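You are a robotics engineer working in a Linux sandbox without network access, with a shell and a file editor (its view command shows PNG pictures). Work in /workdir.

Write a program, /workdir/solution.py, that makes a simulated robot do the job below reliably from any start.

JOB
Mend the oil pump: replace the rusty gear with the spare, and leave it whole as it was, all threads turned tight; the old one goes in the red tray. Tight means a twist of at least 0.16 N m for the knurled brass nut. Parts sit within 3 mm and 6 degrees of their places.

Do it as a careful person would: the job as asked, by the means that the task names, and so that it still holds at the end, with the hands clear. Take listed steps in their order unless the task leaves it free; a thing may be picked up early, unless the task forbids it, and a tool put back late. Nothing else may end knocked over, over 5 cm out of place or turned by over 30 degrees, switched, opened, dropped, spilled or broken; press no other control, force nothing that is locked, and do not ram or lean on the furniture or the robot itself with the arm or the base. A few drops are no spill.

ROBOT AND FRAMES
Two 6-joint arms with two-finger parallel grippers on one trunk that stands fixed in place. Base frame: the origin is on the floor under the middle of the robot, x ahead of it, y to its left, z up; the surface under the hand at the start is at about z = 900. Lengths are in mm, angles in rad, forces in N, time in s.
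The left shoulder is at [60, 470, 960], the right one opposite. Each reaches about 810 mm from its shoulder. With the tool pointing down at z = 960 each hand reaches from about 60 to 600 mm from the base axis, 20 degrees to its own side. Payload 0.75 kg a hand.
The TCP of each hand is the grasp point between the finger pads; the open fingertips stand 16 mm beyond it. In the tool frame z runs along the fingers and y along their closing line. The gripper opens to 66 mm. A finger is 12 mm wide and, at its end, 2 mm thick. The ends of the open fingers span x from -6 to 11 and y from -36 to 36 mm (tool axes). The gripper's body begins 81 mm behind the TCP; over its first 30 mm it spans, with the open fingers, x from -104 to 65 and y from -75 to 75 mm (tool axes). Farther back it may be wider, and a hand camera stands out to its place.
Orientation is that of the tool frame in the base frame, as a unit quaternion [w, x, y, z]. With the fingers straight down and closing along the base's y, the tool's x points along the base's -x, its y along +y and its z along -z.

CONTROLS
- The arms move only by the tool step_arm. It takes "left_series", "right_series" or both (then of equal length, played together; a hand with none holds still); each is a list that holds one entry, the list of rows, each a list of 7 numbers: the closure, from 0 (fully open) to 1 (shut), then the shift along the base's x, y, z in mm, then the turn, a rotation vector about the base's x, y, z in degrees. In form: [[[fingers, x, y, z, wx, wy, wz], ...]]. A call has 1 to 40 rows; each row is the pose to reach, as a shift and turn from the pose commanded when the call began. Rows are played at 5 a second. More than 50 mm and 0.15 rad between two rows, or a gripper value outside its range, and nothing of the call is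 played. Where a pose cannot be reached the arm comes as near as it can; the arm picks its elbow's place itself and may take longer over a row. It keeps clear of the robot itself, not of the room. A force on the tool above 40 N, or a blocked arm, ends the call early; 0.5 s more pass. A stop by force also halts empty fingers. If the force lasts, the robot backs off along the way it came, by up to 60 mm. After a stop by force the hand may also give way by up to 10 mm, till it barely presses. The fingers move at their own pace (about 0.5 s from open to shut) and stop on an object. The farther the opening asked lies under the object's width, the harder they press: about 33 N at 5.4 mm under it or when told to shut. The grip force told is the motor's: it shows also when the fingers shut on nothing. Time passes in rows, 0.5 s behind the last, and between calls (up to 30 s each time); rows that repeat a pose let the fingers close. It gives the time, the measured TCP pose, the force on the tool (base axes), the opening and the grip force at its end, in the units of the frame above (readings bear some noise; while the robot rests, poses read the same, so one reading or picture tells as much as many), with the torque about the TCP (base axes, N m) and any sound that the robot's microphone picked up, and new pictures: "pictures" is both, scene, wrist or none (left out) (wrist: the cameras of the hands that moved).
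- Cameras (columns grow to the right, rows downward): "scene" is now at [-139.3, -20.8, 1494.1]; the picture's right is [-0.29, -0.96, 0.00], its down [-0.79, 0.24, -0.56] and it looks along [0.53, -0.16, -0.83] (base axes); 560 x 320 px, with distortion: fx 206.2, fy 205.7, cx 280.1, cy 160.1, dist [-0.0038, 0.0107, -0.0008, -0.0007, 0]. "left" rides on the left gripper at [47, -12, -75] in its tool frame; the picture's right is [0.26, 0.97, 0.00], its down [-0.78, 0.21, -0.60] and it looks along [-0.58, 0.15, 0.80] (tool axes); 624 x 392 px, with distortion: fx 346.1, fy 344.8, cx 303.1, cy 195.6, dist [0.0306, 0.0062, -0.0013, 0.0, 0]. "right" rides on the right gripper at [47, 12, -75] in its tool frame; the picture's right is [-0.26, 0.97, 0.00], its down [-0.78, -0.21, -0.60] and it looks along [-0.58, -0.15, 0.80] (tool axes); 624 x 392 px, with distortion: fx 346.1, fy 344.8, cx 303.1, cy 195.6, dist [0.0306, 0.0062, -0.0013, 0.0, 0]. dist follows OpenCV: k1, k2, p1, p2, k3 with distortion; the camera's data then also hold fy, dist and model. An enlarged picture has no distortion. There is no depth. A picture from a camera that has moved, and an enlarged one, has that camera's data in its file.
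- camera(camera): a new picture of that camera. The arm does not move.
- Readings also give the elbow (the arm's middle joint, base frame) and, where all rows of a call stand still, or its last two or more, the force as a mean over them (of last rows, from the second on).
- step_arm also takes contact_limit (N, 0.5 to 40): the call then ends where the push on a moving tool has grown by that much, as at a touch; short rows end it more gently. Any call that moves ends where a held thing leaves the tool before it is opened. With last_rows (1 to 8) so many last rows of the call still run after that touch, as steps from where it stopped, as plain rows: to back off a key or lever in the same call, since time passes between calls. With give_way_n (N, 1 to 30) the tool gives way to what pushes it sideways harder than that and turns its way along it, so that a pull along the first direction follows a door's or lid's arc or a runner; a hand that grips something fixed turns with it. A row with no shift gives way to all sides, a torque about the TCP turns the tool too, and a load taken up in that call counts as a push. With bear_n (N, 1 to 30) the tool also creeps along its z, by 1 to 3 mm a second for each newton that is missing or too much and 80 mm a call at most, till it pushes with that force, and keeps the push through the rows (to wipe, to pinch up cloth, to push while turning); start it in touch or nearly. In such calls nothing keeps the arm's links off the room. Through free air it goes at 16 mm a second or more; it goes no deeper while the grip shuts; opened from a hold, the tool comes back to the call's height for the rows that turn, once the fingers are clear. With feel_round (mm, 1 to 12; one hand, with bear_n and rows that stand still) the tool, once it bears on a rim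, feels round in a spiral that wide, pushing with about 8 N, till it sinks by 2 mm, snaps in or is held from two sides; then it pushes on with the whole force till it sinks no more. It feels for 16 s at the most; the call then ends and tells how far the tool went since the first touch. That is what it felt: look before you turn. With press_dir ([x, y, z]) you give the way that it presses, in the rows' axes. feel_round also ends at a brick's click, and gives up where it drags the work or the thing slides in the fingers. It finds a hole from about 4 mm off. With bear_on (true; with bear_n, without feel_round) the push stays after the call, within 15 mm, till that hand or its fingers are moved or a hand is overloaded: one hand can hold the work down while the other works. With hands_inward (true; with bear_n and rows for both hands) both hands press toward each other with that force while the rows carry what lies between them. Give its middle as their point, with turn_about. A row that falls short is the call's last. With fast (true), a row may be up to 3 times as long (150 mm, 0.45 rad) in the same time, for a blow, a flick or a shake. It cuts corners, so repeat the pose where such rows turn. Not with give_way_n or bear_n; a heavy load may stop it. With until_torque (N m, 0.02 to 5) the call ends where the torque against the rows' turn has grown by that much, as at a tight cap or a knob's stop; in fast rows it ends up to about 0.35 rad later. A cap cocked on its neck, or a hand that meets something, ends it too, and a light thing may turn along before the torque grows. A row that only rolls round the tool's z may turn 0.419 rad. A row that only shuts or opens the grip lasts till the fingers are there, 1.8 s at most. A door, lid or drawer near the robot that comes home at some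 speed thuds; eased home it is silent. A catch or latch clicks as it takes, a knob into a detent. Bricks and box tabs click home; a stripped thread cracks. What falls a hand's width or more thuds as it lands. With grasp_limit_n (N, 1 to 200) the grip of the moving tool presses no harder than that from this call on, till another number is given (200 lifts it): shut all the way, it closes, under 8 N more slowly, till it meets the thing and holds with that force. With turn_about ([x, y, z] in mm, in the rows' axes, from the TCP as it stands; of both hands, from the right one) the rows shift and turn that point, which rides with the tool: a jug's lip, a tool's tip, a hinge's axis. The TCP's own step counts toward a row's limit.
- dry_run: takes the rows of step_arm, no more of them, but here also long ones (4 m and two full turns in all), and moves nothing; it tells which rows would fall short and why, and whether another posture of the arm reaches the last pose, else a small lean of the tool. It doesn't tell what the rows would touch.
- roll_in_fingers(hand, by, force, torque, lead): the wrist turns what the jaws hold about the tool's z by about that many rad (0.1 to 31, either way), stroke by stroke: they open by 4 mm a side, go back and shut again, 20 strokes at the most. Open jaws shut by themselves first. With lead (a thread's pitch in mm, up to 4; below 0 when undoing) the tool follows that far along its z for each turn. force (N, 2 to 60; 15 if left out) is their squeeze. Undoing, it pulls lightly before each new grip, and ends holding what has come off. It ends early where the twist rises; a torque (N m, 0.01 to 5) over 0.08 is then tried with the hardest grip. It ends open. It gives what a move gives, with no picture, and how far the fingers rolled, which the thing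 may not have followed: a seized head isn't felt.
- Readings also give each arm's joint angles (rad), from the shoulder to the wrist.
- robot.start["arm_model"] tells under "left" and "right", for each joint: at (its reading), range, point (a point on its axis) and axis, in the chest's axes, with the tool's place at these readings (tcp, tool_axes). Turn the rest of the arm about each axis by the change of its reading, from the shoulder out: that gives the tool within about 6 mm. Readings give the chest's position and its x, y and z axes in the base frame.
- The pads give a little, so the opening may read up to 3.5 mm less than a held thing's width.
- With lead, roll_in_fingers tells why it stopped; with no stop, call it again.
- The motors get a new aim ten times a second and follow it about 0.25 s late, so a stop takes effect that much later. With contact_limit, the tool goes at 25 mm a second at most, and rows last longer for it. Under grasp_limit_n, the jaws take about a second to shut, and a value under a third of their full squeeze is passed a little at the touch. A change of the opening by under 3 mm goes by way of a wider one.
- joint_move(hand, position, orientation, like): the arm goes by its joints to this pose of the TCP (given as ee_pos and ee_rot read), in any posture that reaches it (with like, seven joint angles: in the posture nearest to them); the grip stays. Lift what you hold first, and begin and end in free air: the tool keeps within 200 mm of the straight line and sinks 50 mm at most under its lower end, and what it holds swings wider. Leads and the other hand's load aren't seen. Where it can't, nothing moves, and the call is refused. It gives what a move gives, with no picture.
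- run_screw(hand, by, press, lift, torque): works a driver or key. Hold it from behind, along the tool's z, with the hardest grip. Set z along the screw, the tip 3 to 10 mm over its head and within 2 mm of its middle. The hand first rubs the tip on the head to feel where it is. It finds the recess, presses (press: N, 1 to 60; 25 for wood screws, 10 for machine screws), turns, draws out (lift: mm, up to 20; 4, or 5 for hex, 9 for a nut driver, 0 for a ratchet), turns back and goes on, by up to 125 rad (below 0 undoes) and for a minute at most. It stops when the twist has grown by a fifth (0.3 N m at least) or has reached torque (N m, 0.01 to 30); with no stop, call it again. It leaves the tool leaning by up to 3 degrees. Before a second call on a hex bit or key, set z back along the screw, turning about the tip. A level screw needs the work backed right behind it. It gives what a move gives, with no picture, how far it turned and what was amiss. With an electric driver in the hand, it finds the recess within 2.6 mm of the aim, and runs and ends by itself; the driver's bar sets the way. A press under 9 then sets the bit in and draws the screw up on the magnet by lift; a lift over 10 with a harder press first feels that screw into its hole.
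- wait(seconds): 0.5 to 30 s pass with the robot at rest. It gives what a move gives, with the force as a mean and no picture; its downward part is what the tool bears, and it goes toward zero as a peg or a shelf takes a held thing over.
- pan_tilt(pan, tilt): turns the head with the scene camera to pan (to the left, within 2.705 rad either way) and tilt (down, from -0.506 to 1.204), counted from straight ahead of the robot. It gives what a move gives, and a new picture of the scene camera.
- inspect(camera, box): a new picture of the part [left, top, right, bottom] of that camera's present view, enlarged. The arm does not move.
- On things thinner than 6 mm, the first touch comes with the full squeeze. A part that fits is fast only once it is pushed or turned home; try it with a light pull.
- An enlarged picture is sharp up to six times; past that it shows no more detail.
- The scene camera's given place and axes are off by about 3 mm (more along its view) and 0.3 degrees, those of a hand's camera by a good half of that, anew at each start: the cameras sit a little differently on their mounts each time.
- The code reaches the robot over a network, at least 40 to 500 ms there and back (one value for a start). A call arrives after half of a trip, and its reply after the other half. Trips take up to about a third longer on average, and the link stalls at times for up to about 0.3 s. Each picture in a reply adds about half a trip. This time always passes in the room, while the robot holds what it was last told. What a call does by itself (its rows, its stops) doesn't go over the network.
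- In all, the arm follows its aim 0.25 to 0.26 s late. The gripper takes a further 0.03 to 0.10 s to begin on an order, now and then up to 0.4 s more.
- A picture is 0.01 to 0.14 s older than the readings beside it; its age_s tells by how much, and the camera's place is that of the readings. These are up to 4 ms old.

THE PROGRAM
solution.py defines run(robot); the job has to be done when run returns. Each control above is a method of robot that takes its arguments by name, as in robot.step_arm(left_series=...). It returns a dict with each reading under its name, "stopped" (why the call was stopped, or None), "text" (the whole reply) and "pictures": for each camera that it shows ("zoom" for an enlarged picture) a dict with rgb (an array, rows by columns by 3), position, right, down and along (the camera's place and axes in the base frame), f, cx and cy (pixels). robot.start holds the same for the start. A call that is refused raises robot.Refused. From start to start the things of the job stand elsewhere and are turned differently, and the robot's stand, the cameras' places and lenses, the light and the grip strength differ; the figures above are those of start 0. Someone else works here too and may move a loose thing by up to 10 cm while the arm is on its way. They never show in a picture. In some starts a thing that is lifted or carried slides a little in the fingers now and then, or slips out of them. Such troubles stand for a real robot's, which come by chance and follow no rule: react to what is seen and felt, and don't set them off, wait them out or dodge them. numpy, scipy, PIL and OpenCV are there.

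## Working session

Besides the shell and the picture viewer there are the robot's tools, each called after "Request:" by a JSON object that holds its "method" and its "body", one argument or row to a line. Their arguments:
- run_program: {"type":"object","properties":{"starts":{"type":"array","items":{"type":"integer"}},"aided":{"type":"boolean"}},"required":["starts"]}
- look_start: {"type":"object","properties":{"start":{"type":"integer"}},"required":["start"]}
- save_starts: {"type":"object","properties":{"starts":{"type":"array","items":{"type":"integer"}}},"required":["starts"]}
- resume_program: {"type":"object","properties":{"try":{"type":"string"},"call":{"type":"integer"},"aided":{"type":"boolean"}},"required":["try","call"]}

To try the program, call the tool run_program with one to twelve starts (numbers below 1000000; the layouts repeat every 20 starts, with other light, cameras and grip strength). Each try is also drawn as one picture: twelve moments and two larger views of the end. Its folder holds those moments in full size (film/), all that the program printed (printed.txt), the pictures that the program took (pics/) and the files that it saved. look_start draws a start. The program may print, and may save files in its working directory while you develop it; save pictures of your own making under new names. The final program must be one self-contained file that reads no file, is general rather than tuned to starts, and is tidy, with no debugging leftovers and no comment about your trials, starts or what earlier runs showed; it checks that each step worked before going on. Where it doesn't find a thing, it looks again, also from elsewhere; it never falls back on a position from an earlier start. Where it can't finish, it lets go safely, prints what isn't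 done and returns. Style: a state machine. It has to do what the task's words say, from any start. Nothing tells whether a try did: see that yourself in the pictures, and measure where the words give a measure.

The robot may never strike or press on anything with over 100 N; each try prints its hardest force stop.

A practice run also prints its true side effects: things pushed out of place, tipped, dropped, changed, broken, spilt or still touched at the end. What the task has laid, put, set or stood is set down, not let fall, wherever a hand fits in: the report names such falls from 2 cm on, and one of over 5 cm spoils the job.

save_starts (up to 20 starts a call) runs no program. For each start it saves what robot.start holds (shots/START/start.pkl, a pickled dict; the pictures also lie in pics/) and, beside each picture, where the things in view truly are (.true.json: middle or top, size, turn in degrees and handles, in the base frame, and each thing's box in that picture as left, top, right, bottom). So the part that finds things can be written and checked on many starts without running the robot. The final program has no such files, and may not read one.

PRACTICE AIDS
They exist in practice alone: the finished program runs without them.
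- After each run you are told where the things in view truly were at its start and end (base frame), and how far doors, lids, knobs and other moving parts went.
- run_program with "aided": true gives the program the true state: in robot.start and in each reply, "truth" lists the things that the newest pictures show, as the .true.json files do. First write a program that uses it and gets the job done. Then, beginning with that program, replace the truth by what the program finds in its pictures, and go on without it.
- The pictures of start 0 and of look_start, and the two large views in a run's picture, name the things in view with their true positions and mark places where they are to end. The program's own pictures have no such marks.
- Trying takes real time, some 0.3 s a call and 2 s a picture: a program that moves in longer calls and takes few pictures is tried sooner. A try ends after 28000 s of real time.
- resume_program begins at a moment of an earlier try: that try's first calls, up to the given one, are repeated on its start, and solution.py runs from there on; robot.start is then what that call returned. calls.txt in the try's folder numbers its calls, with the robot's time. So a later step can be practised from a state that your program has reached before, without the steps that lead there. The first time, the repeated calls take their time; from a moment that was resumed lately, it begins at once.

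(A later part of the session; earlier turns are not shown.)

```bash
cd /workdir && cat src/f_bench.py
```

```text
# ---------------------------------------------------------------- what is where

class Place(Enum):
    UNKNOWN = auto()
    LOOSE = auto()
    HAND = auto()
    PUMP = auto()
    TRAY = auto()


class Thing:
    def __init__(self, name, kind, seat=None):
        self.name, self.kind, self.place = name, kind, Place.UNKNOWN
        self.seat = seat        # its pose in the pump's frame, when it is fitted
        self.T = None           # where it was last known to be
        self.tight = False
        self.counted = True     # whether a nut's rise on its stud is known from its turns

    @property
    def middle(self):
        return apply(self.T, self.kind.middle)


class Bench:
    """The things of the job and those that stand in its way, and how to find them in pictures."""

    def __init__(self, robot):
        self.robot = robot
        self.pump, self.tray = Thing("pump", PUMP), Thing("red tray", TRAY)
        self.leaflet, self.block = Thing("leaflet", LEAFLET), Thing("block", BLOCK)
        self.cover = Thing("cover", COVER, pose(Z * FACE))
        self.rusty, self.spare = (Thing(name, kind, pose([*IDLER, GEAR_SEAT])) for name, kind in (("rusty gear", RUSTY), ("spare", SPARE)))
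        self.nuts = [Thing(f"nut {k + 1}", NUT, pose([*at, COVER_TOP])) for k, at in enumerate(STUDS)]
        self.things = [self.pump, self.tray, self.leaflet, self.block, self.cover, self.rusty, self.spare, *self.nuts]
        self.scene = self.ground = self.edge = None
        self.blocked = []       # spots at which something unseen was met

    def seat(self, thing, rise=0.0):
        return shifted(self.pump.T @ thing.seat, Z * rise)

    def rise(self, thing):
        return thing.T[2, 3] - self.seat(thing)[2, 3]

    def solids(self, *but):
        return [solid for thing in self.things if thing not in but and thing.place not in (Place.UNKNOWN, Place.HAND)
                for solid in placed(thing.kind.bulk, thing.T)]

    def pump_edges(self, but=None):
        """The pump as it now stands, in its own frame, and the things that this takes in."""
        fitted = [t for t in (self.cover, *self.nuts) if t.place is Place.PUMP and t is not but]
        shape = BODY + (OPEN_FACE if self.cover.place is not Place.PUMP else [])
        for thing in fitted:
            shape = shape + placed(thing.kind.shape, inv(self.pump.T) @ thing.T)
        return shape, [self.pump, *fitted]

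    def floor_under(self, point, solids):
        top = np.array([*point[:2], BENCH + 60])
        return top[2] - 60 * min([1, *(solid.entry(top, np.array([-60 * Z]))[0] for solid in solids)])

    def settled(self, thing, T):
        """The pose nearest to T in which a thing rests on what is under it."""
        solids = self.solids(thing) if thing.kind.grips else []
        if tilt_of(T) < 9 * DEG:
            return upright(T, self.floor_under(T[:3, 3], solids))
        corners = apply(T, thing.kind.corners)
        lowest = corners[corners[:, 2].argmin()]
        return shifted(T, Z * (self.floor_under(lowest, solids) - lowest[2]))

    def identify(self, view, thing, point, mm, loose):
        """Tries a thing, in each way that it can rest, within so many mm of where the view shows a point.
        Loose tells how far off the view's own pose may be, in mm and degrees."""
        kind, eye = thing.kind, view.T[:3, 3]
        shape, things = self.pump_edges() if thing is self.pump and thing.T is not None else (kind.shape, [thing])
        others, supports = self.solids(*things), []
        for z in BENCH + np.array([0, 4, 11, 18, FACE, COVER_TOP]):
            under = eye + (point - eye) * (z + kind.middle[2] - eye[2]) / (point[2] - eye[2])
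            if z == BENCH or (kind.grips and abs(self.floor_under(under, others) - z) < 2):
                supports.append([*under[:2], z])
        pixels = min(mm * view.f[0] / math.dist(eye, point), 60)
        best = Fit(None)
        for tilts, give in (([0], 0), (kind.tilts, 8)):
            turns = [turn(level(toward) * tilt) @ turn(Z * spin) for tilt in tilts for spin in kind.spins
                     for toward in np.arange(0, 360, 30 if 0 < tilt < math.pi else 360) * DEG]
            if turns and best.share < 0.65:
                prior = spread((15, 15, loose[0] + give / 4), (loose[1] + give, loose[1] + give, 12))
                guesses = [kind.resting(np.array(support), R) for support in supports for R in turns]
                fit = locate(view, shape, guesses, pixels, prior, others, 4 + give // 2, on_level=True)
                best = best_of([best, fit]) if kind.is_marked(view, fit.T, others) else best
        log(f"    identify {thing.name} at {point.round()}: {best.support:.0f} {best.share:.2f}", apply(best.T, kind.middle) if best.support else "", round(tilt_of(best.T) / DEG) if best.support else "")  #dev
        return best

    def search(self, view, thing, close_up, loose, patches=5):
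        """Looks for a thing where the view has patches of its tint; close_up(point) gives a view of each."""
        kind, near = thing.kind, None if thing.T is None else thing.middle
        twins = [t.middle for t in self.things if t is not thing and t.kind.bulk is kind.bulk and t.place not in (Place.UNKNOWN, Place.HAND)]
        fits = []
        for point in Map(view, BENCH + kind.middle[2]).blobs(kind.tint, kind.radius, self.solids(thing), near)[:patches]:
            fit = self.identify(close_up(point), thing, point, 12 + 0.6 * kind.radius, loose)
            if (fit.holds(20, 0.45) or fit.holds(70, 0.38)) and all(math.dist(apply(fit.T, kind.middle), twin) > kind.radius for twin in twins):
                fits.append(fit)
                if fit.share > 0.6:
                    break
        if fits:
            self.found(thing, max(fits, key=lambda fit: fit.share).T)
        return bool(fits)

    def found(self, thing, T):
        """Notes a thing's pose, and from that its place."""
        if tilt_of(T) < 5 * DEG:
            T = turned_about(T, apply(T, thing.kind.middle), turn_onto(T[:3, 2], Z))
        if not thing.kind.grips:
            T = upright(T, BENCH)
        if thing is self.pump:
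            self.carry_fitted(T)
        thing.T, thing.place = T, Place.LOOSE
        if thing.seat is not None and self.sits(thing):
            play = np.array([1, 1, 0]) * (thing is self.cover)
            off = np.clip(T[:3, 3] - self.seat(thing)[:3, 3], -play, play + Z * THREAD * (thing.kind is NUT))
            thing.T, thing.place = pose(self.seat(thing)[:3, 3] + off, upright(T, 0)[:3, :3]), Place.PUMP
        elif thing is self.rusty and self.tray.place is Place.LOOSE:
            if np.all(np.abs(apply(inv(self.tray.T), thing.middle)) < (58, 44, 34)):
                thing.place = Place.TRAY

    def carry_fitted(self, T):
        """The fitted things go with the pump to the pose T. When it is first found, it is whole."""
        if self.pump.T is None:
            for thing in (self.cover, self.rusty, *self.nuts):
                thing.T, thing.place = T @ thing.seat, Place.PUMP
            return
        for thing in self.things:
            if thing.place is Place.PUMP:
                thing.T = T @ inv(self.pump.T) @ thing.T

    def sits(self, thing):
        off = difference(thing.T, self.seat(thing))
        turned = thing is self.cover and abs(off[5]) > 4 * DEG
        return flat(off) < 3 and flat(off[3:]) < 6 * DEG and not turned and -7 < off[2] < (THREAD + 5 if thing.kind is NUT else 4)

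    def over_pump(self, point):
        return bool(np.all(np.abs(apply(inv(self.pump.T), point)[:2]) < (95, 70)))

    def face(self, pan=0.0, tilt=0.85):
        self.scene = View(self.robot.pan_tilt(pan=pan, tilt=tilt)["pictures"]["scene"])

    def enlarged(self, point, zoom):
        half = np.array([self.scene.width, self.scene.height]) / zoom / 2
        middle = np.clip(self.scene.project(point), half, [self.scene.width, self.scene.height] - half)
        box = [int(round(v)) for v in (*(middle - half), *(middle + half))]
        return View(self.robot.inspect(camera="scene", box=box)["pictures"]["zoom"])

    def scan(self, thing):
        """Looks for a thing with the head's camera, as it now faces."""
        zoom = min(6.0, 300 / thing.kind.radius)
        return self.search(self.scene, thing, lambda point: self.enlarged(point, zoom), (1.0, 0.5))

    def chart(self):
        """Notes the bench's front edge and where it is cluttered."""
        self.ground = Map(self.scene, BENCH)
        self.edge = self.ground.brink(self.pump.T[:3, 3])

    def inset(self, points):
        """How far points lie in from the bench's front edge."""
        return (points - self.edge[0]) @ self.edge[1]

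    def spots(self, thing, wish):
        """Free spots for a thing on the bench and, for a gear, on the block round its hole.
        Those come first for which wish(points) is least."""
        radius, solids = thing.kind.radius, self.solids(thing)
        window = np.ones((2 * int(radius / Map.CELL) + 1,) * 2, np.uint8)
        clutter = cv2.dilate(self.ground.roughness() + ~self.ground.shown, window)[::4, ::4].ravel()
        points = self.ground.points[::4, ::4].reshape(-1, 3)
        if thing.kind.bulk is GEAR_BULK and self.block.place is Place.LOOSE:
            points, clutter = np.r_[points, apply(self.block.T, circle(29, 18, n=12))], np.r_[clutter, np.full(12, 0.4)]
        inset = self.inset(points)
        cost = wish(points) + 150 * clutter + 2 * np.maximum(0, 70 - inset)
        room = cylinder(radius + 8 * (thing.kind is NUT), 0, 20)
        for k in np.argsort(cost):
            if radius + 15 < inset[k] < 240 and all(flat(points[k] - spot) > radius + 40 for spot in self.blocked):
                here = room.at(pose(points[k]))
                if all(here.gap(solid) > 11 for solid in solids if solid.corners[:, 2].max() > points[k, 2] + 1):
                    yield points[k]

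    def rests(self, thing, points, tilts):
        """The goals of a thing that is to be let go at one of the points, tilted by so many degrees. Of the ways
        to turn it about its own axis, they take that which keeps the fingers steepest."""
        kind, solids = thing.kind, self.solids(thing)

        def roomy(T):
            return self.inset(apply(T, kind.corners)).min() > 12 and all(kind.bulk[0].at(T).gap(solid) > 15 for solid in solids)

        def goals(grip):
            R = attitude(0) @ grip.held[:3, :3]
            hinge = level(heading(R[:, 2]) + math.pi / 2)
            turns = [turn(Z * yaw * DEG) @ turn(hinge * (tilt * DEG - tilt_in(grip))) @ R for tilt in tilts for yaw in range(0, 360, 15)]
            poses = [kind.resting(point, R) for point in points for R in turns]
            return list(filter(roomy, poses)) if kind is COVER else poses

        return goals
```

```bash
cd /workdir && sed -n 1,290p src/g_hand.py
```

```text
# ---------------------------------------------------------------- a hand at work

STANDOFF = 45.0          # a hand looks at a thing from so far behind its grasp
CLUTCH = 30.0            # at this squeeze the pads slip on a nut before its thread suffers
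SNUG, TIGHT = 0.11, 0.16  # N m on a nut that has met its seat, and on a tight one
GUESS = 4.5              # how far a nut's rise may be misjudged in a picture

Plan = namedtuple("Plan", "effort grip source")


class Hand(Arm):
    """An arm that knows the bench. Goals are given as a function from a grip to the poses that the thing may end in."""

    def __init__(self, robot, side, bench):
        super().__init__(robot, side)
        self.bench = bench
        self.home = pose([260, self.chain.shoulder[1], 1140], attitude(0))
        self.load = self.grip = None
        self.acquainted = False         # whether its readings have been tied to the pump

    # ------------------------------------------------------------ planning

    def clearance(self, bulk, solids):
        return min([headroom(bulk), *(piece.gap(solid) for piece in bulk for solid in solids)])

    def ranked(self, grip, poses):
        """Those poses of a held thing that are roughly in reach, with the effort of each, the easiest first."""
        tools = np.reshape(poses, (-1, 4, 4)) @ inv(grip.held)
        slants, stretches = np.degrees(np.arccos(np.clip(-tools[:, 2, 2], -1, 1))), self.stretch(tools)
        efforts = slants + 5 * np.abs(self.roll(tools)) + 0.2 * np.maximum(0, stretches - 560)
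        return [(efforts[k], poses[k]) for k in np.argsort(efforts) if slants[k] < 56 and stretches[k] <= REACH + SLACK]

    def fits(self, thing, grip, T, solids, slack=0.0):
        """Whether the hand can come to a thing at T, or leave it there, and draw it straight up."""
        G, margin = T @ inv(grip.held), 2.5 - slack / 3
        return (headroom(gripper_bulk(G, grip.opening)) > margin and
                all(self.reaches(shifted(G, Z * mm), slack) for mm in (thing.kind.draw, 0)) and
                all(self.clearance(gripper_bulk(backed(G, mm), grip.opening), solids) > margin for mm in (0, 22, STANDOFF)))

    def choices(self, thing, grip, poses, slack=0.0):
        solids = self.bench.solids(thing)
        return (T for _, T in self.ranked(grip, poses) if self.fits(thing, grip, T, solids, slack))

    def choose(self, thing, grip, poses, slack=0.0):
        return next(self.choices(thing, grip, poses, slack), None)

    def plan(self, thing, T, goals, slack=0.0, rough=False):
        """The easiest way to take a thing at T so that it can go on to one of its goals, if there is any."""
        sources, options = thing.kind.alike(T), []
        for grip in thing.kind.rough if rough else thing.kind.grips:
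            here = self.ranked(grip, sources)
            there = here and self.ranked(grip, goals(grip))
            if there:
                options.append((here[0][0] + there[0][0] + 0.2 * abs(grip.lean), grip))
        for effort, grip in sorted(options, key=lambda option: option[0]):
            source = self.choose(thing, grip, sources, slack)
            if source is not None and self.choose(thing, grip, goals(grip), slack) is not None:
                return Plan(effort, grip, source)
        return None

    def goal_for(self, goals):
        """Where the load, as it now sits in the fingers, is best taken; None if the hand cannot."""
        poses = goals(self.grip)
        T = self.choose(self.load, self.grip, poses)
        return self.choose(self.load, self.grip, poses, SLACK) if T is None else T

    # ------------------------------------------------------------ moving

    def bulk(self, T):
        return gripper_bulk(T, self.width) + (placed(self.load.kind.bulk, T @ self.grip.held) if self.load else [])

    def crossing(self, T, height, bow):
        """Level poses from above the present one to above T; bow bends them toward the robot."""
        ends = self.target, T
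        points, rolls = [E[:3, 3] for E in ends], [self.roll(E) for E in ends]
        slants = [turn_vector(slant_of(E)) for E in ends]
        steps = max(flat(points[1] - points[0]) / 30, abs(rolls[1] - rolls[0]) / 0.14, math.dist(*slants) / 0.1)
        poses = []
        for s in np.linspace(0, 1, int(steps) + 2):
            p, roll, slant = ((1 - s) * a + s * b for a, b in (points, rolls, slants))
            at = pose([p[0] - bow * math.sin(math.pi * s), p[1], max(p[2], height)])
            poses.append(pose(at[:3, 3], turn(slant) @ attitude(self.radial(at) + roll)))
        return poses

    def travel(self, T):
        """Up, across and down to T, no higher than it takes to keep clear of all that is known."""
        self.get_in_step()
        self.bias = np.zeros(6)
        self.doubt = self.doubt + WANDER
        solids = self.bench.solids()
        grazing = max(E[2, 3] - headroom(self.bulk(E)) for E in (self.target, T))
        routes = []
        for over, bow in itertools.product((50, 80, 110, 150), (0, 50)):
            poses = self.crossing(T, grazing + over, bow)
            routes.append((min(self.clearance(self.bulk(self.leant_into_reach(P)), solids) for P in poses), poses))
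            if routes[-1][0] > 15:
                break
        room, poses = max(routes, key=lambda route: route[0])
        log(f"    {self.side} travel to {T[:3, 3].round()} room {room:.0f} of {len(routes)}")  #dev
        self.follow(self.line(poses[0], 20) + poses[1:] + self.line(T, 20, poses[-1]))

    def follow(self, poses):
        self.play(self.commands([self.leant_into_reach(P) for P in poses]))

    def overlook(self, point, height):
        """Goes to where the camera has a point in the middle of its picture, from so far above."""
        out = level(self.radial(pose(point)))
        self.travel(self.leant_into_reach(pose(point + Z * height - out * 0.45 * height, attitude(heading(out)))))
        if not self.load and self.opening < 60:
            self.fingers(66)

    def retire(self):
        if math.dist(self.target[:3, 3], self.home[:3, 3]) > 30:
            self.travel(self.home)

    # ------------------------------------------------------------ looking

    def load_solids(self):
        return placed(self.load.kind.bulk, self.pose @ self.grip.held) if self.load else []

    def anchor(self, view, but=None):
        """Ties the arm's readings to the pump as a view shows it. Tells whether it does."""
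        pump = self.bench.pump
        shape, things = self.bench.pump_edges(but)
        others = self.bench.solids(*things) + self.load_solids()
        prior = spread(3, 1, self.pose[:3, 3] - pump.T[:3, 3])
        fit = best_of([refine(view, shape, pump.T, prior, others, (7, 4, 3, 2)), locate(view, shape, [pump.T], 12, prior, others)])
        if not self.acquainted or fit.share < 0.5:
            fit = best_of([fit, locate(view, shape, [spun(pump.T, a * DEG) for a in (-4, 0, 4)], 50, prior / 16, others, 6)])
        seen, before = pump.T @ inv(fit.T) @ self.pose, self.pose  #dev
        show(view, shape, fit.T, others, "anchor")  #dev
        if not (fit.holds(70, 0.5) or (fit.holds(40, 0.33) and math.dist(fit.T[:3, 3], pump.T[:3, 3]) < 8)):
            log(f"    anchor {fit.support:.0f} {fit.share:.2f} FAILS")  #dev
            return False
        self.learn(view, fit, pump.T, variances(0.2, 0.1))
        log(f"    anchor {fit.support:.0f} {fit.share:.2f} s{self.surprise:.0f} saw", difference(seen, before) * UNITS, "took", difference(self.pose, before) * UNITS)  #dev
        self.acquainted = True
        return True

    def view_pump(self, but=None):
        view = self.look()
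        if not self.anchor(view, but):
            self.acquainted = False
            raise Setback("the pump does not show where it was")
        return view

    def gauge(self, thing):
        """Measures how a thing sits on the pump, and notes its place from that. A nut keeps the rise
        that its turns were counted to, if the picture agrees."""
        view, bench, kind = self.view_pump(thing), self.bench, thing.kind
        others, prior = bench.solids(thing), spread((0.6, 0.6, 3), (1, 1, 8))
        fit = best_of(refine(view, kind.shape, spun(bench.seat(thing, rise), spin), prior, others)
                      for rise in np.arange(0, 20, 3.0) for spin in kind.spins[kind.spins < TOOTH])
        log(f"    gauge {thing.name} {fit.support:.0f} {fit.share:.2f}", difference(fit.T, bench.seat(thing)) * UNITS)  #dev
        show(view, kind.shape, fit.T, others, "gauge")  #dev
        if not (fit.holds(25, 0.4) and kind.is_marked(view, fit.T, others)):
            thing.place = Place.UNKNOWN
            raise Setback(f"the {thing.name} does not show on the pump")
        if not (kind is NUT and thing.place is Place.PUMP and math.dist(fit.T[:3, 3], thing.T[:3, 3]) < GUESS):
            thing.counted = False
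            bench.found(thing, fit.T)
        if kind is COVER and thing.place is Place.PUMP:
            bench.found(thing, refine(view, kind.shape, thing.T, spread((1, 1, 0.01), (0.01, 0.01, 1)), others).T)
            log("      cover at", difference(thing.T, bench.seat(thing)) * UNITS)  #dev

    def sight(self, thing, mm):
        """Finds a loose thing anew, within so many mm of where it was or else anywhere in view, unless that place is hidden.
        It also tells the hand its height and, if it stands upright, its tilt."""
        bench, kind, view = self.bench, thing.kind, self.look()
        if bench.over_pump(thing.middle):
            self.anchor(view)
        pixels = mm * view.f[0] / math.dist(view.T[:3, 3], thing.middle)
        guesses = [spun(thing.T, spin) for spin in kind.spins[kind.spins < TOOTH]]
        tilt = 8 if tilt_of(thing.T) > 5 * DEG else 2.5
        others = bench.solids(thing) + self.load_solids()
        fit = locate(view, kind.shape, guesses, pixels, spread((10, 10, 4), (tilt, tilt, 10)), others)
        log(f"    sight {thing.name} {fit.support:.0f} {fit.share:.2f}", difference(fit.T, thing.T) * UNITS)  #dev
        show(view, kind.shape, fit.T, (), "sight")  #dev
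        if fit.share < 0.5 and kind.grips:
            fit = best_of([fit, bench.identify(view, thing, thing.middle, 20, (4, 2.5))])
        if not (fit.holds(25, 0.55) or fit.holds(40, 0.42) or fit.holds(60, 0.35)):
            if Edges(view, kind.shape, thing.T, others).exposure(thing.T) < 35:
                return
            if self.load or not bench.search(view, thing, lambda point: view, (4, 2.5), 3):
                thing.place = Place.UNKNOWN
                raise Setback(f"the {thing.name} is not where it was")
            return
        T, in_hand, give = fit.T, inv(self.pose) @ fit.T, 0.3 if tilt_of(fit.T) < 9 * DEG else 20
        before = self.pose  #dev
        if self.learn(view, fit, bench.settled(thing, T), variances((200, 200, 0.5), (give, give, 90)), 40):
            T = refine(view, kind.shape, bench.settled(thing, self.pose @ in_hand), spread((10, 10, 0.4), (give, give, 10)), others).T
        log(f"      s{self.surprise:.0f} took", difference(self.pose, before) * UNITS, "thing", difference(T, thing.T) * UNITS)  #dev
        bench.found(thing, T)

    def review(self, thing, mm):
        if thing.place is not Place.PUMP:
            self.sight(thing, mm)
        elif thing.kind is COVER:
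            self.view_pump()
        else:
            self.gauge(thing)

    def watch(self, fresh=False):
        """Sees how the load sits in the fingers, which changes when it is freshly taken or slides. Returns the view."""
        self.feel()
        masked, kind = self.look(), self.load.kind
        view, fingers = copy.copy(masked), finger_bulk(self.pose, self.width)
        view.hidden = np.zeros_like(masked.hidden)
        T, pinch = self.pose @ self.grip.held, apply(self.pose, (2, 0, 8))
        axes = np.kron(np.eye(2), self.pose[:3, :3])
        prior = axes @ spread(1, (1, 1.5, 3), np.array([2, 0, 8]) - self.grip.held[:3, 3]) @ axes.T
        fit = refine(view, kind.shape, T, prior * (1 if fresh else 16), fingers, (9, 6, 4, 2.5) if fresh else (4, 2.5))
        kept = fit  #dev
        slid = refine(view, kind.shape, T, prior / 9, fingers, (9, 6, 4, 2.5))
        if slid.share < 0.7:
            guesses = [turned_about(spun(T, spin), pinch, turn(self.pose[:3, 1] * swing * DEG))
                       for swing in (-24, -12, 0, 12, 24) for spin in kind.spins[kind.spins < TOOTH]]
            slid = best_of([slid, locate(view, kind.shape, guesses, 30, prior / 16, fingers)])
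        if slid.merit > 1.25 * fit.merit:
            fit = slid
        log(f"    watch {self.load.name} {kept.support:.0f} {kept.share:.2f} slid {slid.support:.0f} {slid.share:.2f}", difference(inv(self.pose) @ fit.T, self.grip.held) * UNITS)  #dev
        show(view, kind.shape, fit.T, fingers, "watch")  #dev
        if fit.holds(20, 0.3):
            self.grip = self.grip._replace(held=inv(self.pose) @ fit.T)
        return masked

    # ------------------------------------------------------------ taking and leaving

    def feel(self):
        """Makes sure that the load is still between the fingers."""
        self.load.T = self.pose @ self.grip.held
        if self.width < self.grip.least - 1:
            thing, self.load = self.load, None
            thing.place = Place.UNKNOWN
            raise Setback(f"the {thing.name} slipped out of the fingers")

    def pinch(self, thing, grip, squeeze=200):
        self.fingers(0, squeeze)
        if not grip.least < self.width < grip.most:
            width = self.width
            self.fingers(grip.opening)
            raise Setback(f"the fingers shut to {width:.0f} mm on the {thing.name}")

    def take_on(self, thing, grip):
        self.load, self.grip = thing, grip
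        thing.place, thing.tight = Place.HAND, False

    def back_off(self):
        self.follow(self.line(backed(self.target, STANDOFF), 10))

    def let_go(self):
        self.relax()
        thing, self.load = self.load, None
        T = self.pose @ self.grip.held
        self.bench.found(thing, turned_about(T, T[:3, 3], turn_onto(T[:3, 2], Z)) if tilt_of(T) < 12 * DEG else T)
        self.fingers(self.grip.opening)
        self.back_off()

    def keeps(self, thing, plan):
        """The pose in which a thing is now seen, if the plan still serves to take it there."""
        T = min(thing.kind.alike(thing.T), key=lambda T: np.linalg.norm(difference(T, plan.source)[3:]))
        off = difference(T, plan.source)
        return T if np.linalg.norm(off[:3]) < 15 and np.linalg.norm(off[3:]) < 20 * DEG else None

    def pick(self, thing, goals, rough=False):
        """Takes a thing so that it can go on to one of its goals, and draws it up."""
        if thing.place is not Place.PUMP and (tilt_of(thing.T) > 9 * DEG or self.bench.over_pump(thing.middle)):
            self.overlook(thing.middle, 90)
            self.sight(thing, 20)
        for _ in range(5):
            plan = self.plan(thing, thing.T, goals, 0, rough) or self.plan(thing, thing.T, goals, SLACK, rough)
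            if not plan:
                raise Setback(f"the {self.side} hand finds no grasp on the {thing.name}")
            grip = plan.grip
            self.fingers(grip.opening)
            self.travel(backed(plan.source @ inv(grip.held), STANDOFF))
            self.review(thing, 20)
            source = self.keeps(thing, plan)
            if source is not None and self.fits(thing, grip, source, self.bench.solids(thing), 1.5 * SLACK):
                break
        else:
            raise Setback(f"the {thing.name} does not stay in one place")
        log(f"  {self.side} picks {thing.name} lean {grip.lean}{' ROUGH' * rough} roll {self.roll(self.target):.2f} effort {plan.effort:.0f}")  #dev
        thing.T, stand = source, backed(source @ inv(grip.held), STANDOFF)
        self.follow(self.line(stand, 10) + self.line(backed(stand, 18 - STANDOFF), 10, stand))
        self.review(thing, 6)
        source = self.keeps(thing, plan._replace(source=source))
        if source is None:
```

```bash
cd /workdir && sed -n 291,540p src/g_hand.py
```

```text
            raise Setback(f"the {thing.name} has moved")
        self.settle(source @ inv(grip.held), 1.2, 1.5)
        self.pinch(thing, grip)
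        self.take_on(thing, grip._replace(held=inv(self.pose) @ source))
        self.watch(fresh=True)
        self.lift()

    def lift(self):
        self.follow(self.line(shifted(self.target, Z * (self.load.kind.draw + 3)), 5))
        self.feel()

    def put(self, goals):
        """Sets the load down in one of its goals, lets go, and sees how it has come to rest."""
        thing = self.load
        for step in (self.travel, lambda T: self.move(T, 10)):
            goal = self.goal_for(goals)
            if goal is None:
                raise Setback(f"the {self.side} hand cannot set the {thing.name} down there")
            step(shifted(goal @ inv(self.grip.held), Z * (thing.kind.draw + 8)))
            self.watch()
        self.move(shifted(goal @ inv(self.grip.held), Z * 12), 6)
        if not self.probe(-36) or self.height(goal) > 10:
            self.bench.blocked.append(apply(goal, thing.kind.middle))
            raise Setback(f"the {thing.name} met nothing to rest on where it should")
        self.feel()
        self.let_go()
        self.sight(thing, 10)

    # ------------------------------------------------------------ fitting

    def height(self, goal):
        return (self.pose @ self.grip.held)[2, 3] - goal[2, 3]

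    def line_up(self, goal, rise):
        """Holds the load so far over its goal on the pump, with both seen in the same pictures."""
        self.travel(shifted(goal @ inv(self.grip.held), Z * (rise + 8)))
        for _ in range(3):
            view = self.watch()
            if self.load.kind is not COVER and not self.anchor(view):
                raise Setback("the pump does not show past the load")
            G, foot = shifted(goal, Z * rise) @ inv(self.grip.held), self.grip.held[:3, 3]
            log("    line_up", difference(G @ self.grip.held, self.pose @ self.grip.held) * UNITS)  #dev
            if flat(self.error(G, foot)) < 0.7 and abs(self.error(G, foot)[2]) < 2.5:
                return
            self.settle(G, 0.6, 2.0, foot)

    def depth(self, goal):
        """How far under its goal the load is now being pressed."""
        return goal[2, 3] - (self.target @ self.grip.held)[2, 3]

    def wriggle(self, goal, twist, rounds):
        """Keeps bearing on the load and stirs it in widening circles. Tells whether it has sunk in."""
        start, pressed = self.height(goal), shifted(goal, -Z * self.depth(goal))
        for k in range(rounds):
            turns = k + np.arange(1, 11) / 10
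            stirred = [spun(shifted(pressed, (0.8 + 0.8 * s) * level(2 * math.pi * s)), twist * min(s, 2) * math.sin(4.2 * math.pi * s)) for s in turns]
            self.play(self.commands([T @ inv(self.grip.held) for T in stirred]))
            log("      wriggle", k, (self.pose @ self.grip.held)[:3, 3] - goal[:3, 3], self.force)  #dev
            if self.height(goal) < start - 1.8:
                self.relax()
                return True
        return False

    def insert(self, goal, entry, twist):
        """Lowers the load into its seat on the pump, and lets go once it is home."""
        thing = self.load
        self.line_up(goal, entry + 4)
        for _ in range(8):
            self.probe(min(self.depth(goal) - 14, -1))
            self.feel()
            log(f"    insert rests at {self.height(goal):.1f}")  #dev
            if self.height(goal) < 3.5:
                self.let_go()
                if thing.kind is COVER:
                    self.overlook(goal[:3, 3], 85)
                self.gauge(thing)
                if thing.place is not Place.PUMP:
                    raise Setback(f"the {thing.name} does not sit home")
                return
            if not self.wriggle(goal, twist, 6):
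                break
        raise Setback(f"the {thing.name} catches {self.height(goal):.0f} mm over its seat")

    def driver_phase(self):
        """How the driving gear's teeth stand in the open pump, or None if they do not show."""
        pump = self.bench.pump
        self.overlook(apply(pump.T, Z * FACE), 110 if self.load else 75)
        view, axis = self.view_pump(), pump.T @ pose([*DRIVER, GEAR_SEAT])
        others = self.bench.solids() + self.load_solids()
        fit = best_of(refine(view, DRIVER_TEETH, spun(axis, spin), spread(0.4, (0.3, 0.3, 8)), others, (4, 3, 2)) for spin in np.arange(6) * TOOTH / 6)
        log(f"    driver {fit.support:.0f} {fit.share:.2f}", difference(fit.T, axis) * UNITS)  #dev
        show(view, DRIVER_TEETH, fit.T, others, "driver")  #dev
        return difference(fit.T, axis)[5] if fit.holds(25, 0.35) else None

    # ------------------------------------------------------------ nuts

    def sweep(self, nut):
        """The grip that turns a nut farthest in one stroke, with the lowest and highest spin of that stroke."""
        seat, solids = self.bench.seat(nut), self.bench.solids(nut)
        spins = self.radial(seat) - heading(seat[:3, 0]) + np.linspace(-2.85, 2.85, 31)
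        best = None
        for grip in (grip for grip in NUT.grips if 0 <= grip.lean <= 42):
            fitting = itertools.groupby(spins, lambda spin: self.fits(nut, grip, spun(seat, spin), solids))
            run = max((list(group) for fits, group in fitting if fits), key=len, default=[])
            merit = len(run) - grip.lean / 4
            if len(run) > 3 and (best is None or merit > best[0]):
                best = merit, grip, run[0], run[-1]
            if len(run) > 16:
                break
        return best and best[1:]

    def viewing_spin(self, nut, low, high):
        """The spin between low and high at which the camera looks most nearly across the pump."""
        middle = (low + high) / 2
        return float(np.clip(middle + wrap(heading(-nut.seat[:3, 3]) - middle), low, high))

    def on_stud(self, nut, spin, rise):
        return spun(self.bench.seat(nut, float(np.clip(rise, 0, THREAD))), spin)

    def stroke(self, nut, grip, first, last, rise, lead=PITCH, press=0.0):
        """Goes round a stud from one spin to another, following the thread. Returns the nut's new rise."""
        spins = np.linspace(first, last, int(abs(last - first) / (0.2 if grip.lean else 0.39)) + 2)[1:]
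        rises = rise + (spins - first) * lead / (2 * math.pi)
        self.play(self.commands([shifted(self.on_stud(nut, *at), -Z * press) @ inv(grip.held) for at in zip(spins, rises)]), fast=True)
        return rises[-1]

    def regrip(self, nut, grip, first, last, rise, squeeze):
        """Opens, goes round to the start of the next stroke, and shuts on the nut again."""
        self.fingers(grip.opening - 3)
        self.stroke(nut, grip, first, last, rise, lead=0)
        G = self.on_stud(nut, last, rise) @ inv(grip.held)
        log("      regrip", self.error(G), f"rise {rise:.1f}")  #dev
        if flat(self.error(G)) > 2 or abs(self.error(G)[2]) > 2.5:
            self.settle(G, 1.5, 2)
        self.pinch(nut, grip, squeeze)

    def straddle(self, nut, grip, low, high):
        """Puts the open fingers round a nut on its stud. Returns their spin and the nut's rise."""
        spin = self.viewing_spin(nut, low, high)
        self.fingers(grip.opening - 3)
        self.travel(self.leant_into_reach(backed(self.on_stud(nut, spin, self.bench.rise(nut)) @ inv(grip.held), STANDOFF)))
        self.gauge(nut)
        if nut.place is not Place.PUMP:
            raise Setback(f"the {nut.name} is not on its stud")
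        rise = float(np.clip(self.bench.rise(nut), 0, THREAD))
        G = self.on_stud(nut, spin, rise) @ inv(grip.held)
        self.follow(self.line(backed(G, 14), 10))
        self.view_pump()
        self.settle(G, 1.5, 2)
        return spin, rise

    def comes_along(self):
        """Pulls lightly on a pinched nut. Tells whether it came along; if not, stops pulling."""
        self.relax()
        start = self.pose[2, 3]
        held = self.probe(14, 9) or self.pose[2, 3] < start + 5
        if held:
            self.relax()
        return not held

    def unscrew(self, nut, grip, low, high):
        """Turns a nut off its stud and draws it up."""
        spin, rise = self.straddle(nut, grip, low, high)
        nut.tight = False
        while rise < THREAD + 3:
            self.regrip(nut, grip, spin, low, rise, 200)
            spin, rise = high, self.stroke(nut, grip, low, high, rise, press=1.0)
            nut.T = self.on_stud(nut, spin, rise)
            log("      undo", self.error(nut.T @ inv(grip.held)), self.force, self.torque, self.width)  #dev
            if rise > THREAD - 1 and self.comes_along():
                self.take_on(nut, grip)
                self.lift()
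                return
        raise Setback(f"the {nut.name} does not come off")

    def start_nut(self, low, high):
        """Puts the held nut on its stud and gives it its first stroke, till the thread holds it. Returns its rise."""
        nut = self.load
        spin = self.viewing_spin(nut, min(low + 2.5, high), high)
        goal = self.on_stud(nut, spin, THREAD)
        self.line_up(goal, 7)
        self.probe(-18)
        log(f"    nut rests at {self.height(goal):.1f}")  #dev
        if self.height(goal) > 0.5 and self.wriggle(goal, 0, 4):
            self.probe(-12)
        self.feel()
        rise = self.stroke(nut, self.grip, spin, low, THREAD, press=self.depth(goal))
        log("      first", self.error(self.on_stud(nut, low, rise) @ inv(self.grip.held)), self.force, self.torque, self.width)  #dev
        if self.comes_along():
            raise Setback(f"the {nut.name} has not taken the thread")
        self.load = None
        nut.T, nut.place, nut.counted = self.on_stud(nut, low, rise), Place.PUMP, True
        return rise

    def twist(self):
        return -self.torque @ self.read[:3, 2]

    def twisted(self, enough):
        """Whether the nut takes that twist, with as much to spare for the wrist's friction as the pads can give.
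        A reading that says so is checked against a second."""
        if enough == TIGHT:
            enough = np.clip(0.009 * self.squeeze, TIGHT + 0.03, TIGHT + 0.07)
        first = self.twist()
        if first > enough:
            self.note(self.robot.wait(seconds=0.5))
            log(f"      again {self.twist():.2f}")  #dev
        return first + self.twist() > 2 * enough

    def run_down(self, nut, grip, low, high, spin, rise, enough):
        """Turns a nut on till its twist is enough: in long strokes while it cannot meet its seat, then in short
        steps. Where the nut rolls toward the pads' edge, they take it anew. Returns the last spin."""
        doubt = 1.2 if nut.counted else GUESS
        while rise > -doubt - 1.5:
            self.regrip(nut, grip, spin, high, rise, CLUTCH)
            spin, rolled = high, 0.0
            while spin > low and rolled < 4:
                step = 0.15 if self.twist() > 0.06 else max(0.35, (rise - doubt) / PITCH * 2 * math.pi)
                last = max(low, spin - step)
                spin, rise = last, self.stroke(nut, grip, spin, last, rise, press=1.0 + 1.5 * (rise > THREAD - 1))
                nut.T = self.on_stud(nut, spin, rise)
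                rolled = abs(self.error(nut.T @ inv(grip.held)) @ self.pose[:3, 0])
                log(f"      screw rise {rise:.2f} twist {self.twist():.2f} rolled {rolled:.1f}", self.error(nut.T @ inv(grip.held)), self.force, self.width)  #dev
                if self.twisted(enough):
                    return spin
        raise Setback(f"the {nut.name} does not get tight")

    def screw(self, nut, grip, low, high, spin, rise, enough):
        """From fingers that are round a nut at that spin, runs it down and sees that it is home.
        One that binds on the way is taken off again."""
        spin = self.run_down(nut, grip, low, high, spin, rise, enough)
        self.fingers(grip.opening - 3)
        self.stroke(nut, grip, spin, self.viewing_spin(nut, low, high), self.bench.rise(nut), lead=0)
        self.back_off()
        if self.bench.rise(nut) < (1.2 if nut.counted else GUESS):
            nut.T, nut.counted = self.bench.seat(nut), True
        self.gauge(nut)
        if nut.place is not Place.PUMP:
            raise Setback(f"the {nut.name} is not on its stud")
        if enough == TIGHT and self.bench.rise(nut) > GUESS:
            self.unscrew(nut, grip, low, high)
            raise Setback(f"the {nut.name} binds before it is home")
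```

```bash
cd /workdir && cat src/h_job.py
```

```text
# ---------------------------------------------------------------- the job

class State(Enum):
    SURVEY = auto()
    FIND = auto()
    UNDO_NUT = auto()
    LIFT_COVER = auto()
    SCRAP_GEAR = auto()
    FIT_GEAR = auto()
    FIT_COVER = auto()
    FIT_NUT = auto()
    TIGHTEN = auto()
    INSPECT = auto()
    FINISH = auto()


TRIES = 6                # setbacks in one step before that step is given up
EASY = 65                # a grasp of more effort is avoided by setting the thing down between
UPRIGHT = (0,), (7, -7)  # tilts at which a thing is set down to stand: straight, or else nearly so


def postures(thing):
    """The tilts at which a thing may be set down, the most upright first."""
    return *UPRIGHT, *((tilt, tilt + 10) for tilt in np.degrees(thing.kind.tilts))


def anywhere(thing):
    """The goals of a thing that is only to be lifted."""
    return lambda grip: thing.kind.alike(thing.T)


def only(T):
    return lambda grip: [T]


class Job:
    """The state machine. Each state is chosen from what is known of the things, so after a setback
    the work goes on from wherever they turn out to be."""

    def __init__(self, robot):
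        self.robot, self.bench = robot, Bench(robot)
        self.hands = [Hand(robot, side, self.bench) for side in ("right", "left")]
        self.setbacks = Counter()
        self.surveyed = self.inspected = False
        self.phase = 0.0                # of the driving gear's teeth

    def run(self):
        while True:
            state, thing = self.next_step()
            log_state(self, state, thing)  #dev
            if state is State.FINISH:
                return self.finish()
            try:
                for hand in self.hands:
                    if hand.load not in (None, thing) and state is not State.FIND:
                        self.park(hand)
                getattr(self, state.name.lower())(thing)
            except (Setback, self.robot.Refused) as setback:
                print(f"{state.name}: {setback}")
                self.setbacks[state, thing] += 1
                self.recover()

    def open_steps(self):
        """The steps that are still to do, in their order, each with whether the later ones must wait for it."""
        b = self.bench
        if not self.surveyed:
            yield State.SURVEY, None, True
        if b.spare.place is not Place.PUMP:
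            for thing in (*b.nuts, b.cover):
                if thing.place is not Place.LOOSE or b.over_pump(thing.middle):
                    yield (State.LIFT_COVER, thing, True) if thing is b.cover else (State.UNDO_NUT, thing, thing.place is Place.PUMP)
        if b.rusty.place is not Place.TRAY:
            yield State.SCRAP_GEAR, b.rusty, b.rusty.place is Place.PUMP
        if b.spare.place is not Place.PUMP:
            yield State.FIT_GEAR, b.spare, True
        if b.cover.place is not Place.PUMP:
            yield State.FIT_COVER, b.cover, True
        yield from ((State.FIT_NUT, nut, False) for nut in b.nuts if nut.place is not Place.PUMP)
        yield from ((State.TIGHTEN, nut, False) for nut in b.nuts if nut.place is Place.PUMP and not nut.tight)
        if not self.inspected:
            yield State.INSPECT, None, False

    def next_step(self):
        for state, thing, binding in self.open_steps():
            needed = [thing, self.bench.tray] if state is State.SCRAP_GEAR else [thing] if thing else []
            lost = [t for t in needed if t.place is Place.UNKNOWN]
            step = (State.FIND, lost[0]) if lost else (state, thing)
            if self.setbacks[step] < (2 if lost else TRIES) and self.setbacks[state, thing] < TRIES:
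                return step
            if binding:
                break
        return State.FINISH, None

    # ------------------------------------------------------------ the states

    def survey(self, _):
        """Clears the head's view and finds the things of the job and those in its way."""
        b = self.bench
        self.find(b.pump)
        b.chart()
        for thing in (b.leaflet, b.tray, b.block, b.spare):
            b.scan(thing)
        self.worker(b.pump.T)
        self.surveyed = True

    def find(self, thing):
        """Looks for a thing with the head, turned this way and that, and then with the hands' cameras from above."""
        b = self.bench
        if thing.seat is not None and thing.T is not None and b.over_pump(thing.middle):
            hand = self.worker(b.pump.T)
            hand.overlook(b.seat(thing, 15)[:3, 3], 75)
            try:
                return hand.gauge(thing)
            except Setback:
                pass
        for hand in self.hands:
            hand.retire()
        for pan, tilt in ((0, 0.85), (0.5, 0.9), (-0.5, 0.9)):
            b.face(pan, tilt)
            if b.scan(thing):
                return
        middle = thing.middle if thing.T is not None else np.array([420.0, 0, BENCH])
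        for offset in ((0, 0), (0, 130), (0, -130), (110, 0), (-110, 0), (0, 260), (0, -260)):
            point = np.array([*(middle[:2] + offset), BENCH])
            hand = self.nearest(point)
            if flat(point - hand.chain.shoulder) < 700 and not hand.load:
                self.ready(hand).overlook(point, 150)
                view = hand.look()
                if b.search(view, thing, lambda _: view, (5, 3)):
                    return
        raise Setback(f"the {thing.name} is nowhere to be seen")

    def undo_nut(self, nut):
        if nut.place is Place.PUMP:
            hand, sweep = self.nut_hand(nut)
            hand.unscrew(nut, *sweep)
        self.put_aside(nut)

    def lift_cover(self, cover):
        self.put_aside(cover)

    def scrap_gear(self, gear):
        tray = self.bench.tray
        tilts = {0, min(np.degrees([0, *gear.kind.tilts]), key=lambda tilt: abs(tilt * DEG - tilt_of(gear.T)))}

        def goals(grip):
            return self.bench.rests(gear, apply(tray.T, [(x, y, 4) for x in (0, -14, 14) for y in (0, -6, 6)]), tilts)(grip)

        hand = self.fetch(gear, goals)
        hand.overlook(tray.T[:3, 3], 130)
        hand.watch()
        hand.sight(tray, 25)
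        hand.put(goals)
        if gear.place is not Place.TRAY:
            raise Setback("the rusty gear is not in the tray")

    def fit_gear(self, gear):
        b = self.bench
        self.phase = self.worker(b.seat(gear)).driver_phase() or self.phase

        def goals(grip):
            return gear.kind.alike(spun(b.seat(gear), TOOTH / 2 - self.phase)) if tilt_in(grip) < 42 * DEG else []

        hand = self.fetch(gear, goals)
        hand.insert(hand.goal_for(goals), FACE - GEAR_SEAT - TEETH_FOOT, 2.5 * DEG)

    def fit_cover(self, cover):
        seat = self.bench.seat(cover)
        self.fetch(cover, only(seat)).insert(seat, SHAFT_TOP - FACE, 0.4 * DEG)

    def fit_nut(self, nut):
        hand, (grip, low, high) = self.nut_hand(nut)
        middle = hand.on_stud(nut, (low + high) / 2, THREAD)

        def goals(other):
            off = angle_between(other.held[:3, 2], grip.held[:3, 2])
            return [middle] if off < (12 if self.holder(nut) else 1) * DEG else []

        self.fetch(nut, goals, [hand])
        hand.screw(nut, grip, low, high, low, hand.start_nut(low, high), SNUG)

    def tighten(self, nut):
        """With all nuts down, turns each tight, crosswise."""
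        hand, sweep = self.nut_hand(nut)
        hand.screw(nut, *sweep, *hand.straddle(nut, *sweep), TIGHT)
        nut.tight = True

    def inspect(self, _):
        """A last look at the pump and into the tray."""
        b = self.bench
        hand = self.worker(b.pump.T)
        hand.overlook(apply(b.pump.T, Z * FACE), 85)
        hand.gauge(b.cover)
        if b.rusty.place is Place.TRAY:
            hand = self.ready(self.nearest(b.rusty.middle))
            hand.overlook(b.rusty.middle, 100)
            hand.sight(b.tray, 25)
            hand.sight(b.rusty, 20)
        self.inspected = b.rusty.place is Place.TRAY or self.setbacks[State.INSPECT, None] > 0
        if not self.inspected:
            raise Setback("the rusty gear is not in the tray")

    def finish(self):
        """Sets down what is still held, clears the hands and tells what is not done."""
        for hand in self.hands:
            for _ in range(3):
                try:
                    if hand.load:
                        self.park(hand)
                    hand.retire()
                    break
                except (Setback, self.robot.Refused):
                    self.recover()
        left = [f"{state.name} {thing.name if thing else ''}".strip() for state, thing, _ in self.open_steps()] if self.surveyed else ["all"]
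        print("Not done: " + ", ".join(left) if left else "The pump is mended and the rusty gear is in the red tray.")

    def recover(self):
        """After a setback: lets go of what is not a load, and lifts the hands that are down."""
        for hand in self.hands:
            try:
                if hand.load:
                    hand.fingers(0)
                    hand.feel()
            except (Setback, self.robot.Refused) as setback:
                print(setback)
            try:
                if not hand.load and hand.opening < hand.width + 1:
                    hand.fingers(hand.width + 12)
                rise = BENCH + 125 - hand.target[2, 3]
                if rise > 0:
                    hand.follow(hand.line(shifted(hand.target, Z * min(rise, 50)), 6))
            except (Setback, self.robot.Refused) as setback:
                print(setback)

    # ------------------------------------------------------------ who does what

    def holder(self, thing):
        return next((hand for hand in self.hands if hand.load is thing), None)

    def nearest(self, point):
        return min(self.hands, key=lambda hand: flat(point - hand.chain.shoulder))

    def ready(self, hand):
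        """Takes the other hand out of the way."""
        for other in self.hands:
            if other is not hand:
                other.retire()
        return hand

    def acquaint(self, hand):
        """Lets a hand that has no bearings at the pump take them from a full view of it."""
        if not hand.acquainted and not hand.load:
            pump = self.bench.pump
            hand.overlook(apply(pump.T, Z * FACE), 85)
            if not hand.anchor(hand.look()):
                self.find(pump)
                hand.overlook(apply(pump.T, Z * FACE), 85)
                hand.view_pump()
        return hand

    def worker(self, T):
        return self.acquaint(self.ready(self.nearest(T[:3, 3])))

    def nut_hand(self, nut):
        seat = self.bench.seat(nut)[:3, 3]
        for hand in sorted(self.hands, key=lambda hand: flat(seat - hand.chain.shoulder) - 60 * hand.acquainted):
            if hand.sweep(nut):
                sweep = self.acquaint(self.ready(hand)).sweep(nut)
                if sweep:
                    log(f"  {hand.side} sweep lean {sweep[0].lean} range {sweep[2] - sweep[1]:.2f}")  #dev
                    return hand, sweep
        raise Setback(f"no hand can turn the {nut.name}")

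    def ablest(self, hands, thing, goals, most=math.inf, rough=False):
        plans = {hand: hand.plan(thing, thing.T, goals, SLACK * rough, rough) for hand in hands}
        efforts = {hand: plan.effort for hand, plan in plans.items() if plan and plan.effort < most}
        return min(efforts, key=efforts.get, default=None)

    def fetch(self, thing, goals, hands=None):
        """Gets a thing into one of the hands, held so that it can go to one of its goals. Returns that hand."""
        hands = hands or self.hands
        for _ in range(8):
            holder = self.holder(thing)
            if holder in hands and holder.goal_for(goals) is not None:
                return self.ready(holder)
            hand = None if holder else self.ablest(hands, thing, goals, EASY)
            if not hand and self.relay(thing, goals, hands):
                continue
            if not holder and (hand := hand or self.ablest(hands, thing, goals)):
                self.take(hand, thing, goals, for_pump=thing is not self.bench.rusty)
            else:
                self.put_aside(thing)
        raise Setback(f"the {thing.name} cannot be brought into a fit grip")

    def take(self, hand, thing, goals, rough=False, for_pump=False):
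        self.ready(hand)
        if for_pump or self.bench.over_pump(thing.middle):
            self.acquaint(hand)
        hand.pick(thing, goals, rough)

    def relay(self, thing, goals, hands):
        """Stands a thing up where one of the hands can take it better. Tells whether it has found such a place."""
        holder = self.holder(thing)
        giver = holder or self.ablest(self.hands, thing, anywhere(thing))
        grips = sorted(thing.kind.grips, key=tilt_in) if giver else []
        taker = next((hand for grip in grips for hand in hands if hand.choose(thing, grip, goals(grip)) is not None), None)
        if not taker:
            return False

        def wish(points):
            farther = np.max([np.linalg.norm(points - hand.chain.shoulder, axis=1) for hand in (giver, taker)], 0)
            return 2 * farther.clip(430) + 0.1 * np.linalg.norm(points - thing.middle, axis=1)

        for tilts in UPRIGHT:
            for spot in itertools.islice(self.bench.spots(thing, wish), 25 if tilt_of(thing.T) < 60 * DEG else 3):
                rests = self.bench.rests(thing, [spot], tilts)
                given = holder.goal_for(rests) is not None if holder else giver.plan(thing, thing.T, rests)
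                if given and (thing.kind is COVER or self.eases(taker, thing, spot, goals)):
                    log(f"  relay {thing.name} {giver.side} -> {taker.side} at {spot} tilts {tilts}")  #dev
                    if not holder:
                        self.take(giver, thing, rests)
                    self.ready(giver).put(rests)
                    return True
        return False

    def eases(self, hand, thing, spot, goals):
        """Whether a hand would take a thing from a spot clearly more easily than it can now."""
        then = hand.plan(thing, thing.kind.resting(spot), goals)
        now = then and not self.holder(thing) and hand.plan(thing, thing.T, goals)
        return bool(then) and (not now or then.effort < now.effort - 15)

    def put_aside(self, thing):
        """Sets a thing down in the open, as nearly upright as a hand can manage."""
        if not self.holder(thing):
            hand = self.ablest(self.hands, thing, anywhere(thing))
            if hand:
                ways = (rests for tilts in postures(thing) for rests in itertools.islice(self.parking(hand, thing, tilts), 0, 60, 20)
                        if tilt_of(thing.T) > 30 * DEG and hand.plan(thing, thing.T, rests))
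                self.take(hand, thing, next(ways, anywhere(thing)))
            elif hand := self.ablest(self.hands, thing, anywhere(thing), rough=True):
                self.take(hand, thing, anywhere(thing), rough=True)
            else:
                hand = self.ready(self.nearest(thing.middle))
                hand.overlook(thing.middle, 90)
                hand.sight(thing, 20)
                raise Setback(f"no hand can take the {thing.name} as it lies")
        self.park(self.holder(thing))

    def parking(self, hand, thing, tilts, gap=0):
        """The goals at each free spot between the pump and that arm, well in from the bench's edge."""
        b = self.bench

        def wish(points):
            out = np.linalg.norm(points - hand.chain.shoulder, axis=1)
            return np.linalg.norm(points - b.pump.T[:3, 3], axis=1) + 2 * np.abs(out - out.clip(280, 440)) - b.inset(points).clip(0, 110)

        return (b.rests(thing, [spot + Z * gap], tilts) for spot in b.spots(thing, wish))

    def rightable(self, thing, T):
        """Whether a hand could take a thing that lies at T, and set it down more upright."""
        spot = np.array([*apply(T, thing.kind.middle)[:2], BENCH])
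        rests = self.bench.rests(thing, [spot], [tilt for tilts in postures(thing) for tilt in tilts if tilt * DEG < tilt_of(T) - 25 * DEG])
        return any(hand.plan(thing, T, rests) for hand in self.hands)

    def park(self, hand):
        """Sets a hand's load down as nearly upright as it can. One that must lie is turned so that it can be righted."""
        thing = hand.load
        for tilts, gap in (*((tilts, 0) for tilts in postures(thing)), ((tilt_in(hand.grip) / DEG,), 10)):
            slack = 0 if tilts in UPRIGHT else SLACK
            for rests in itertools.islice(self.parking(hand, thing, tilts, gap), 200):
                poses = hand.choices(thing, hand.grip, rests(hand.grip), slack)
                if (first := next(poses, None)) is None:
                    continue
                if slack and not gap:
                    rests = next((only(T) for T in itertools.chain([first], poses) if self.rightable(thing, T)), rests)
                log(f"  park {thing.name} at {rests(hand.grip)[0][:3, 3].round()} tilts {tilts}")  #dev
                return self.ready(hand).put(rests)
        raise Setback(f"there is no room to set the {thing.name} down")


def run(robot):
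    Job(robot).run()
```

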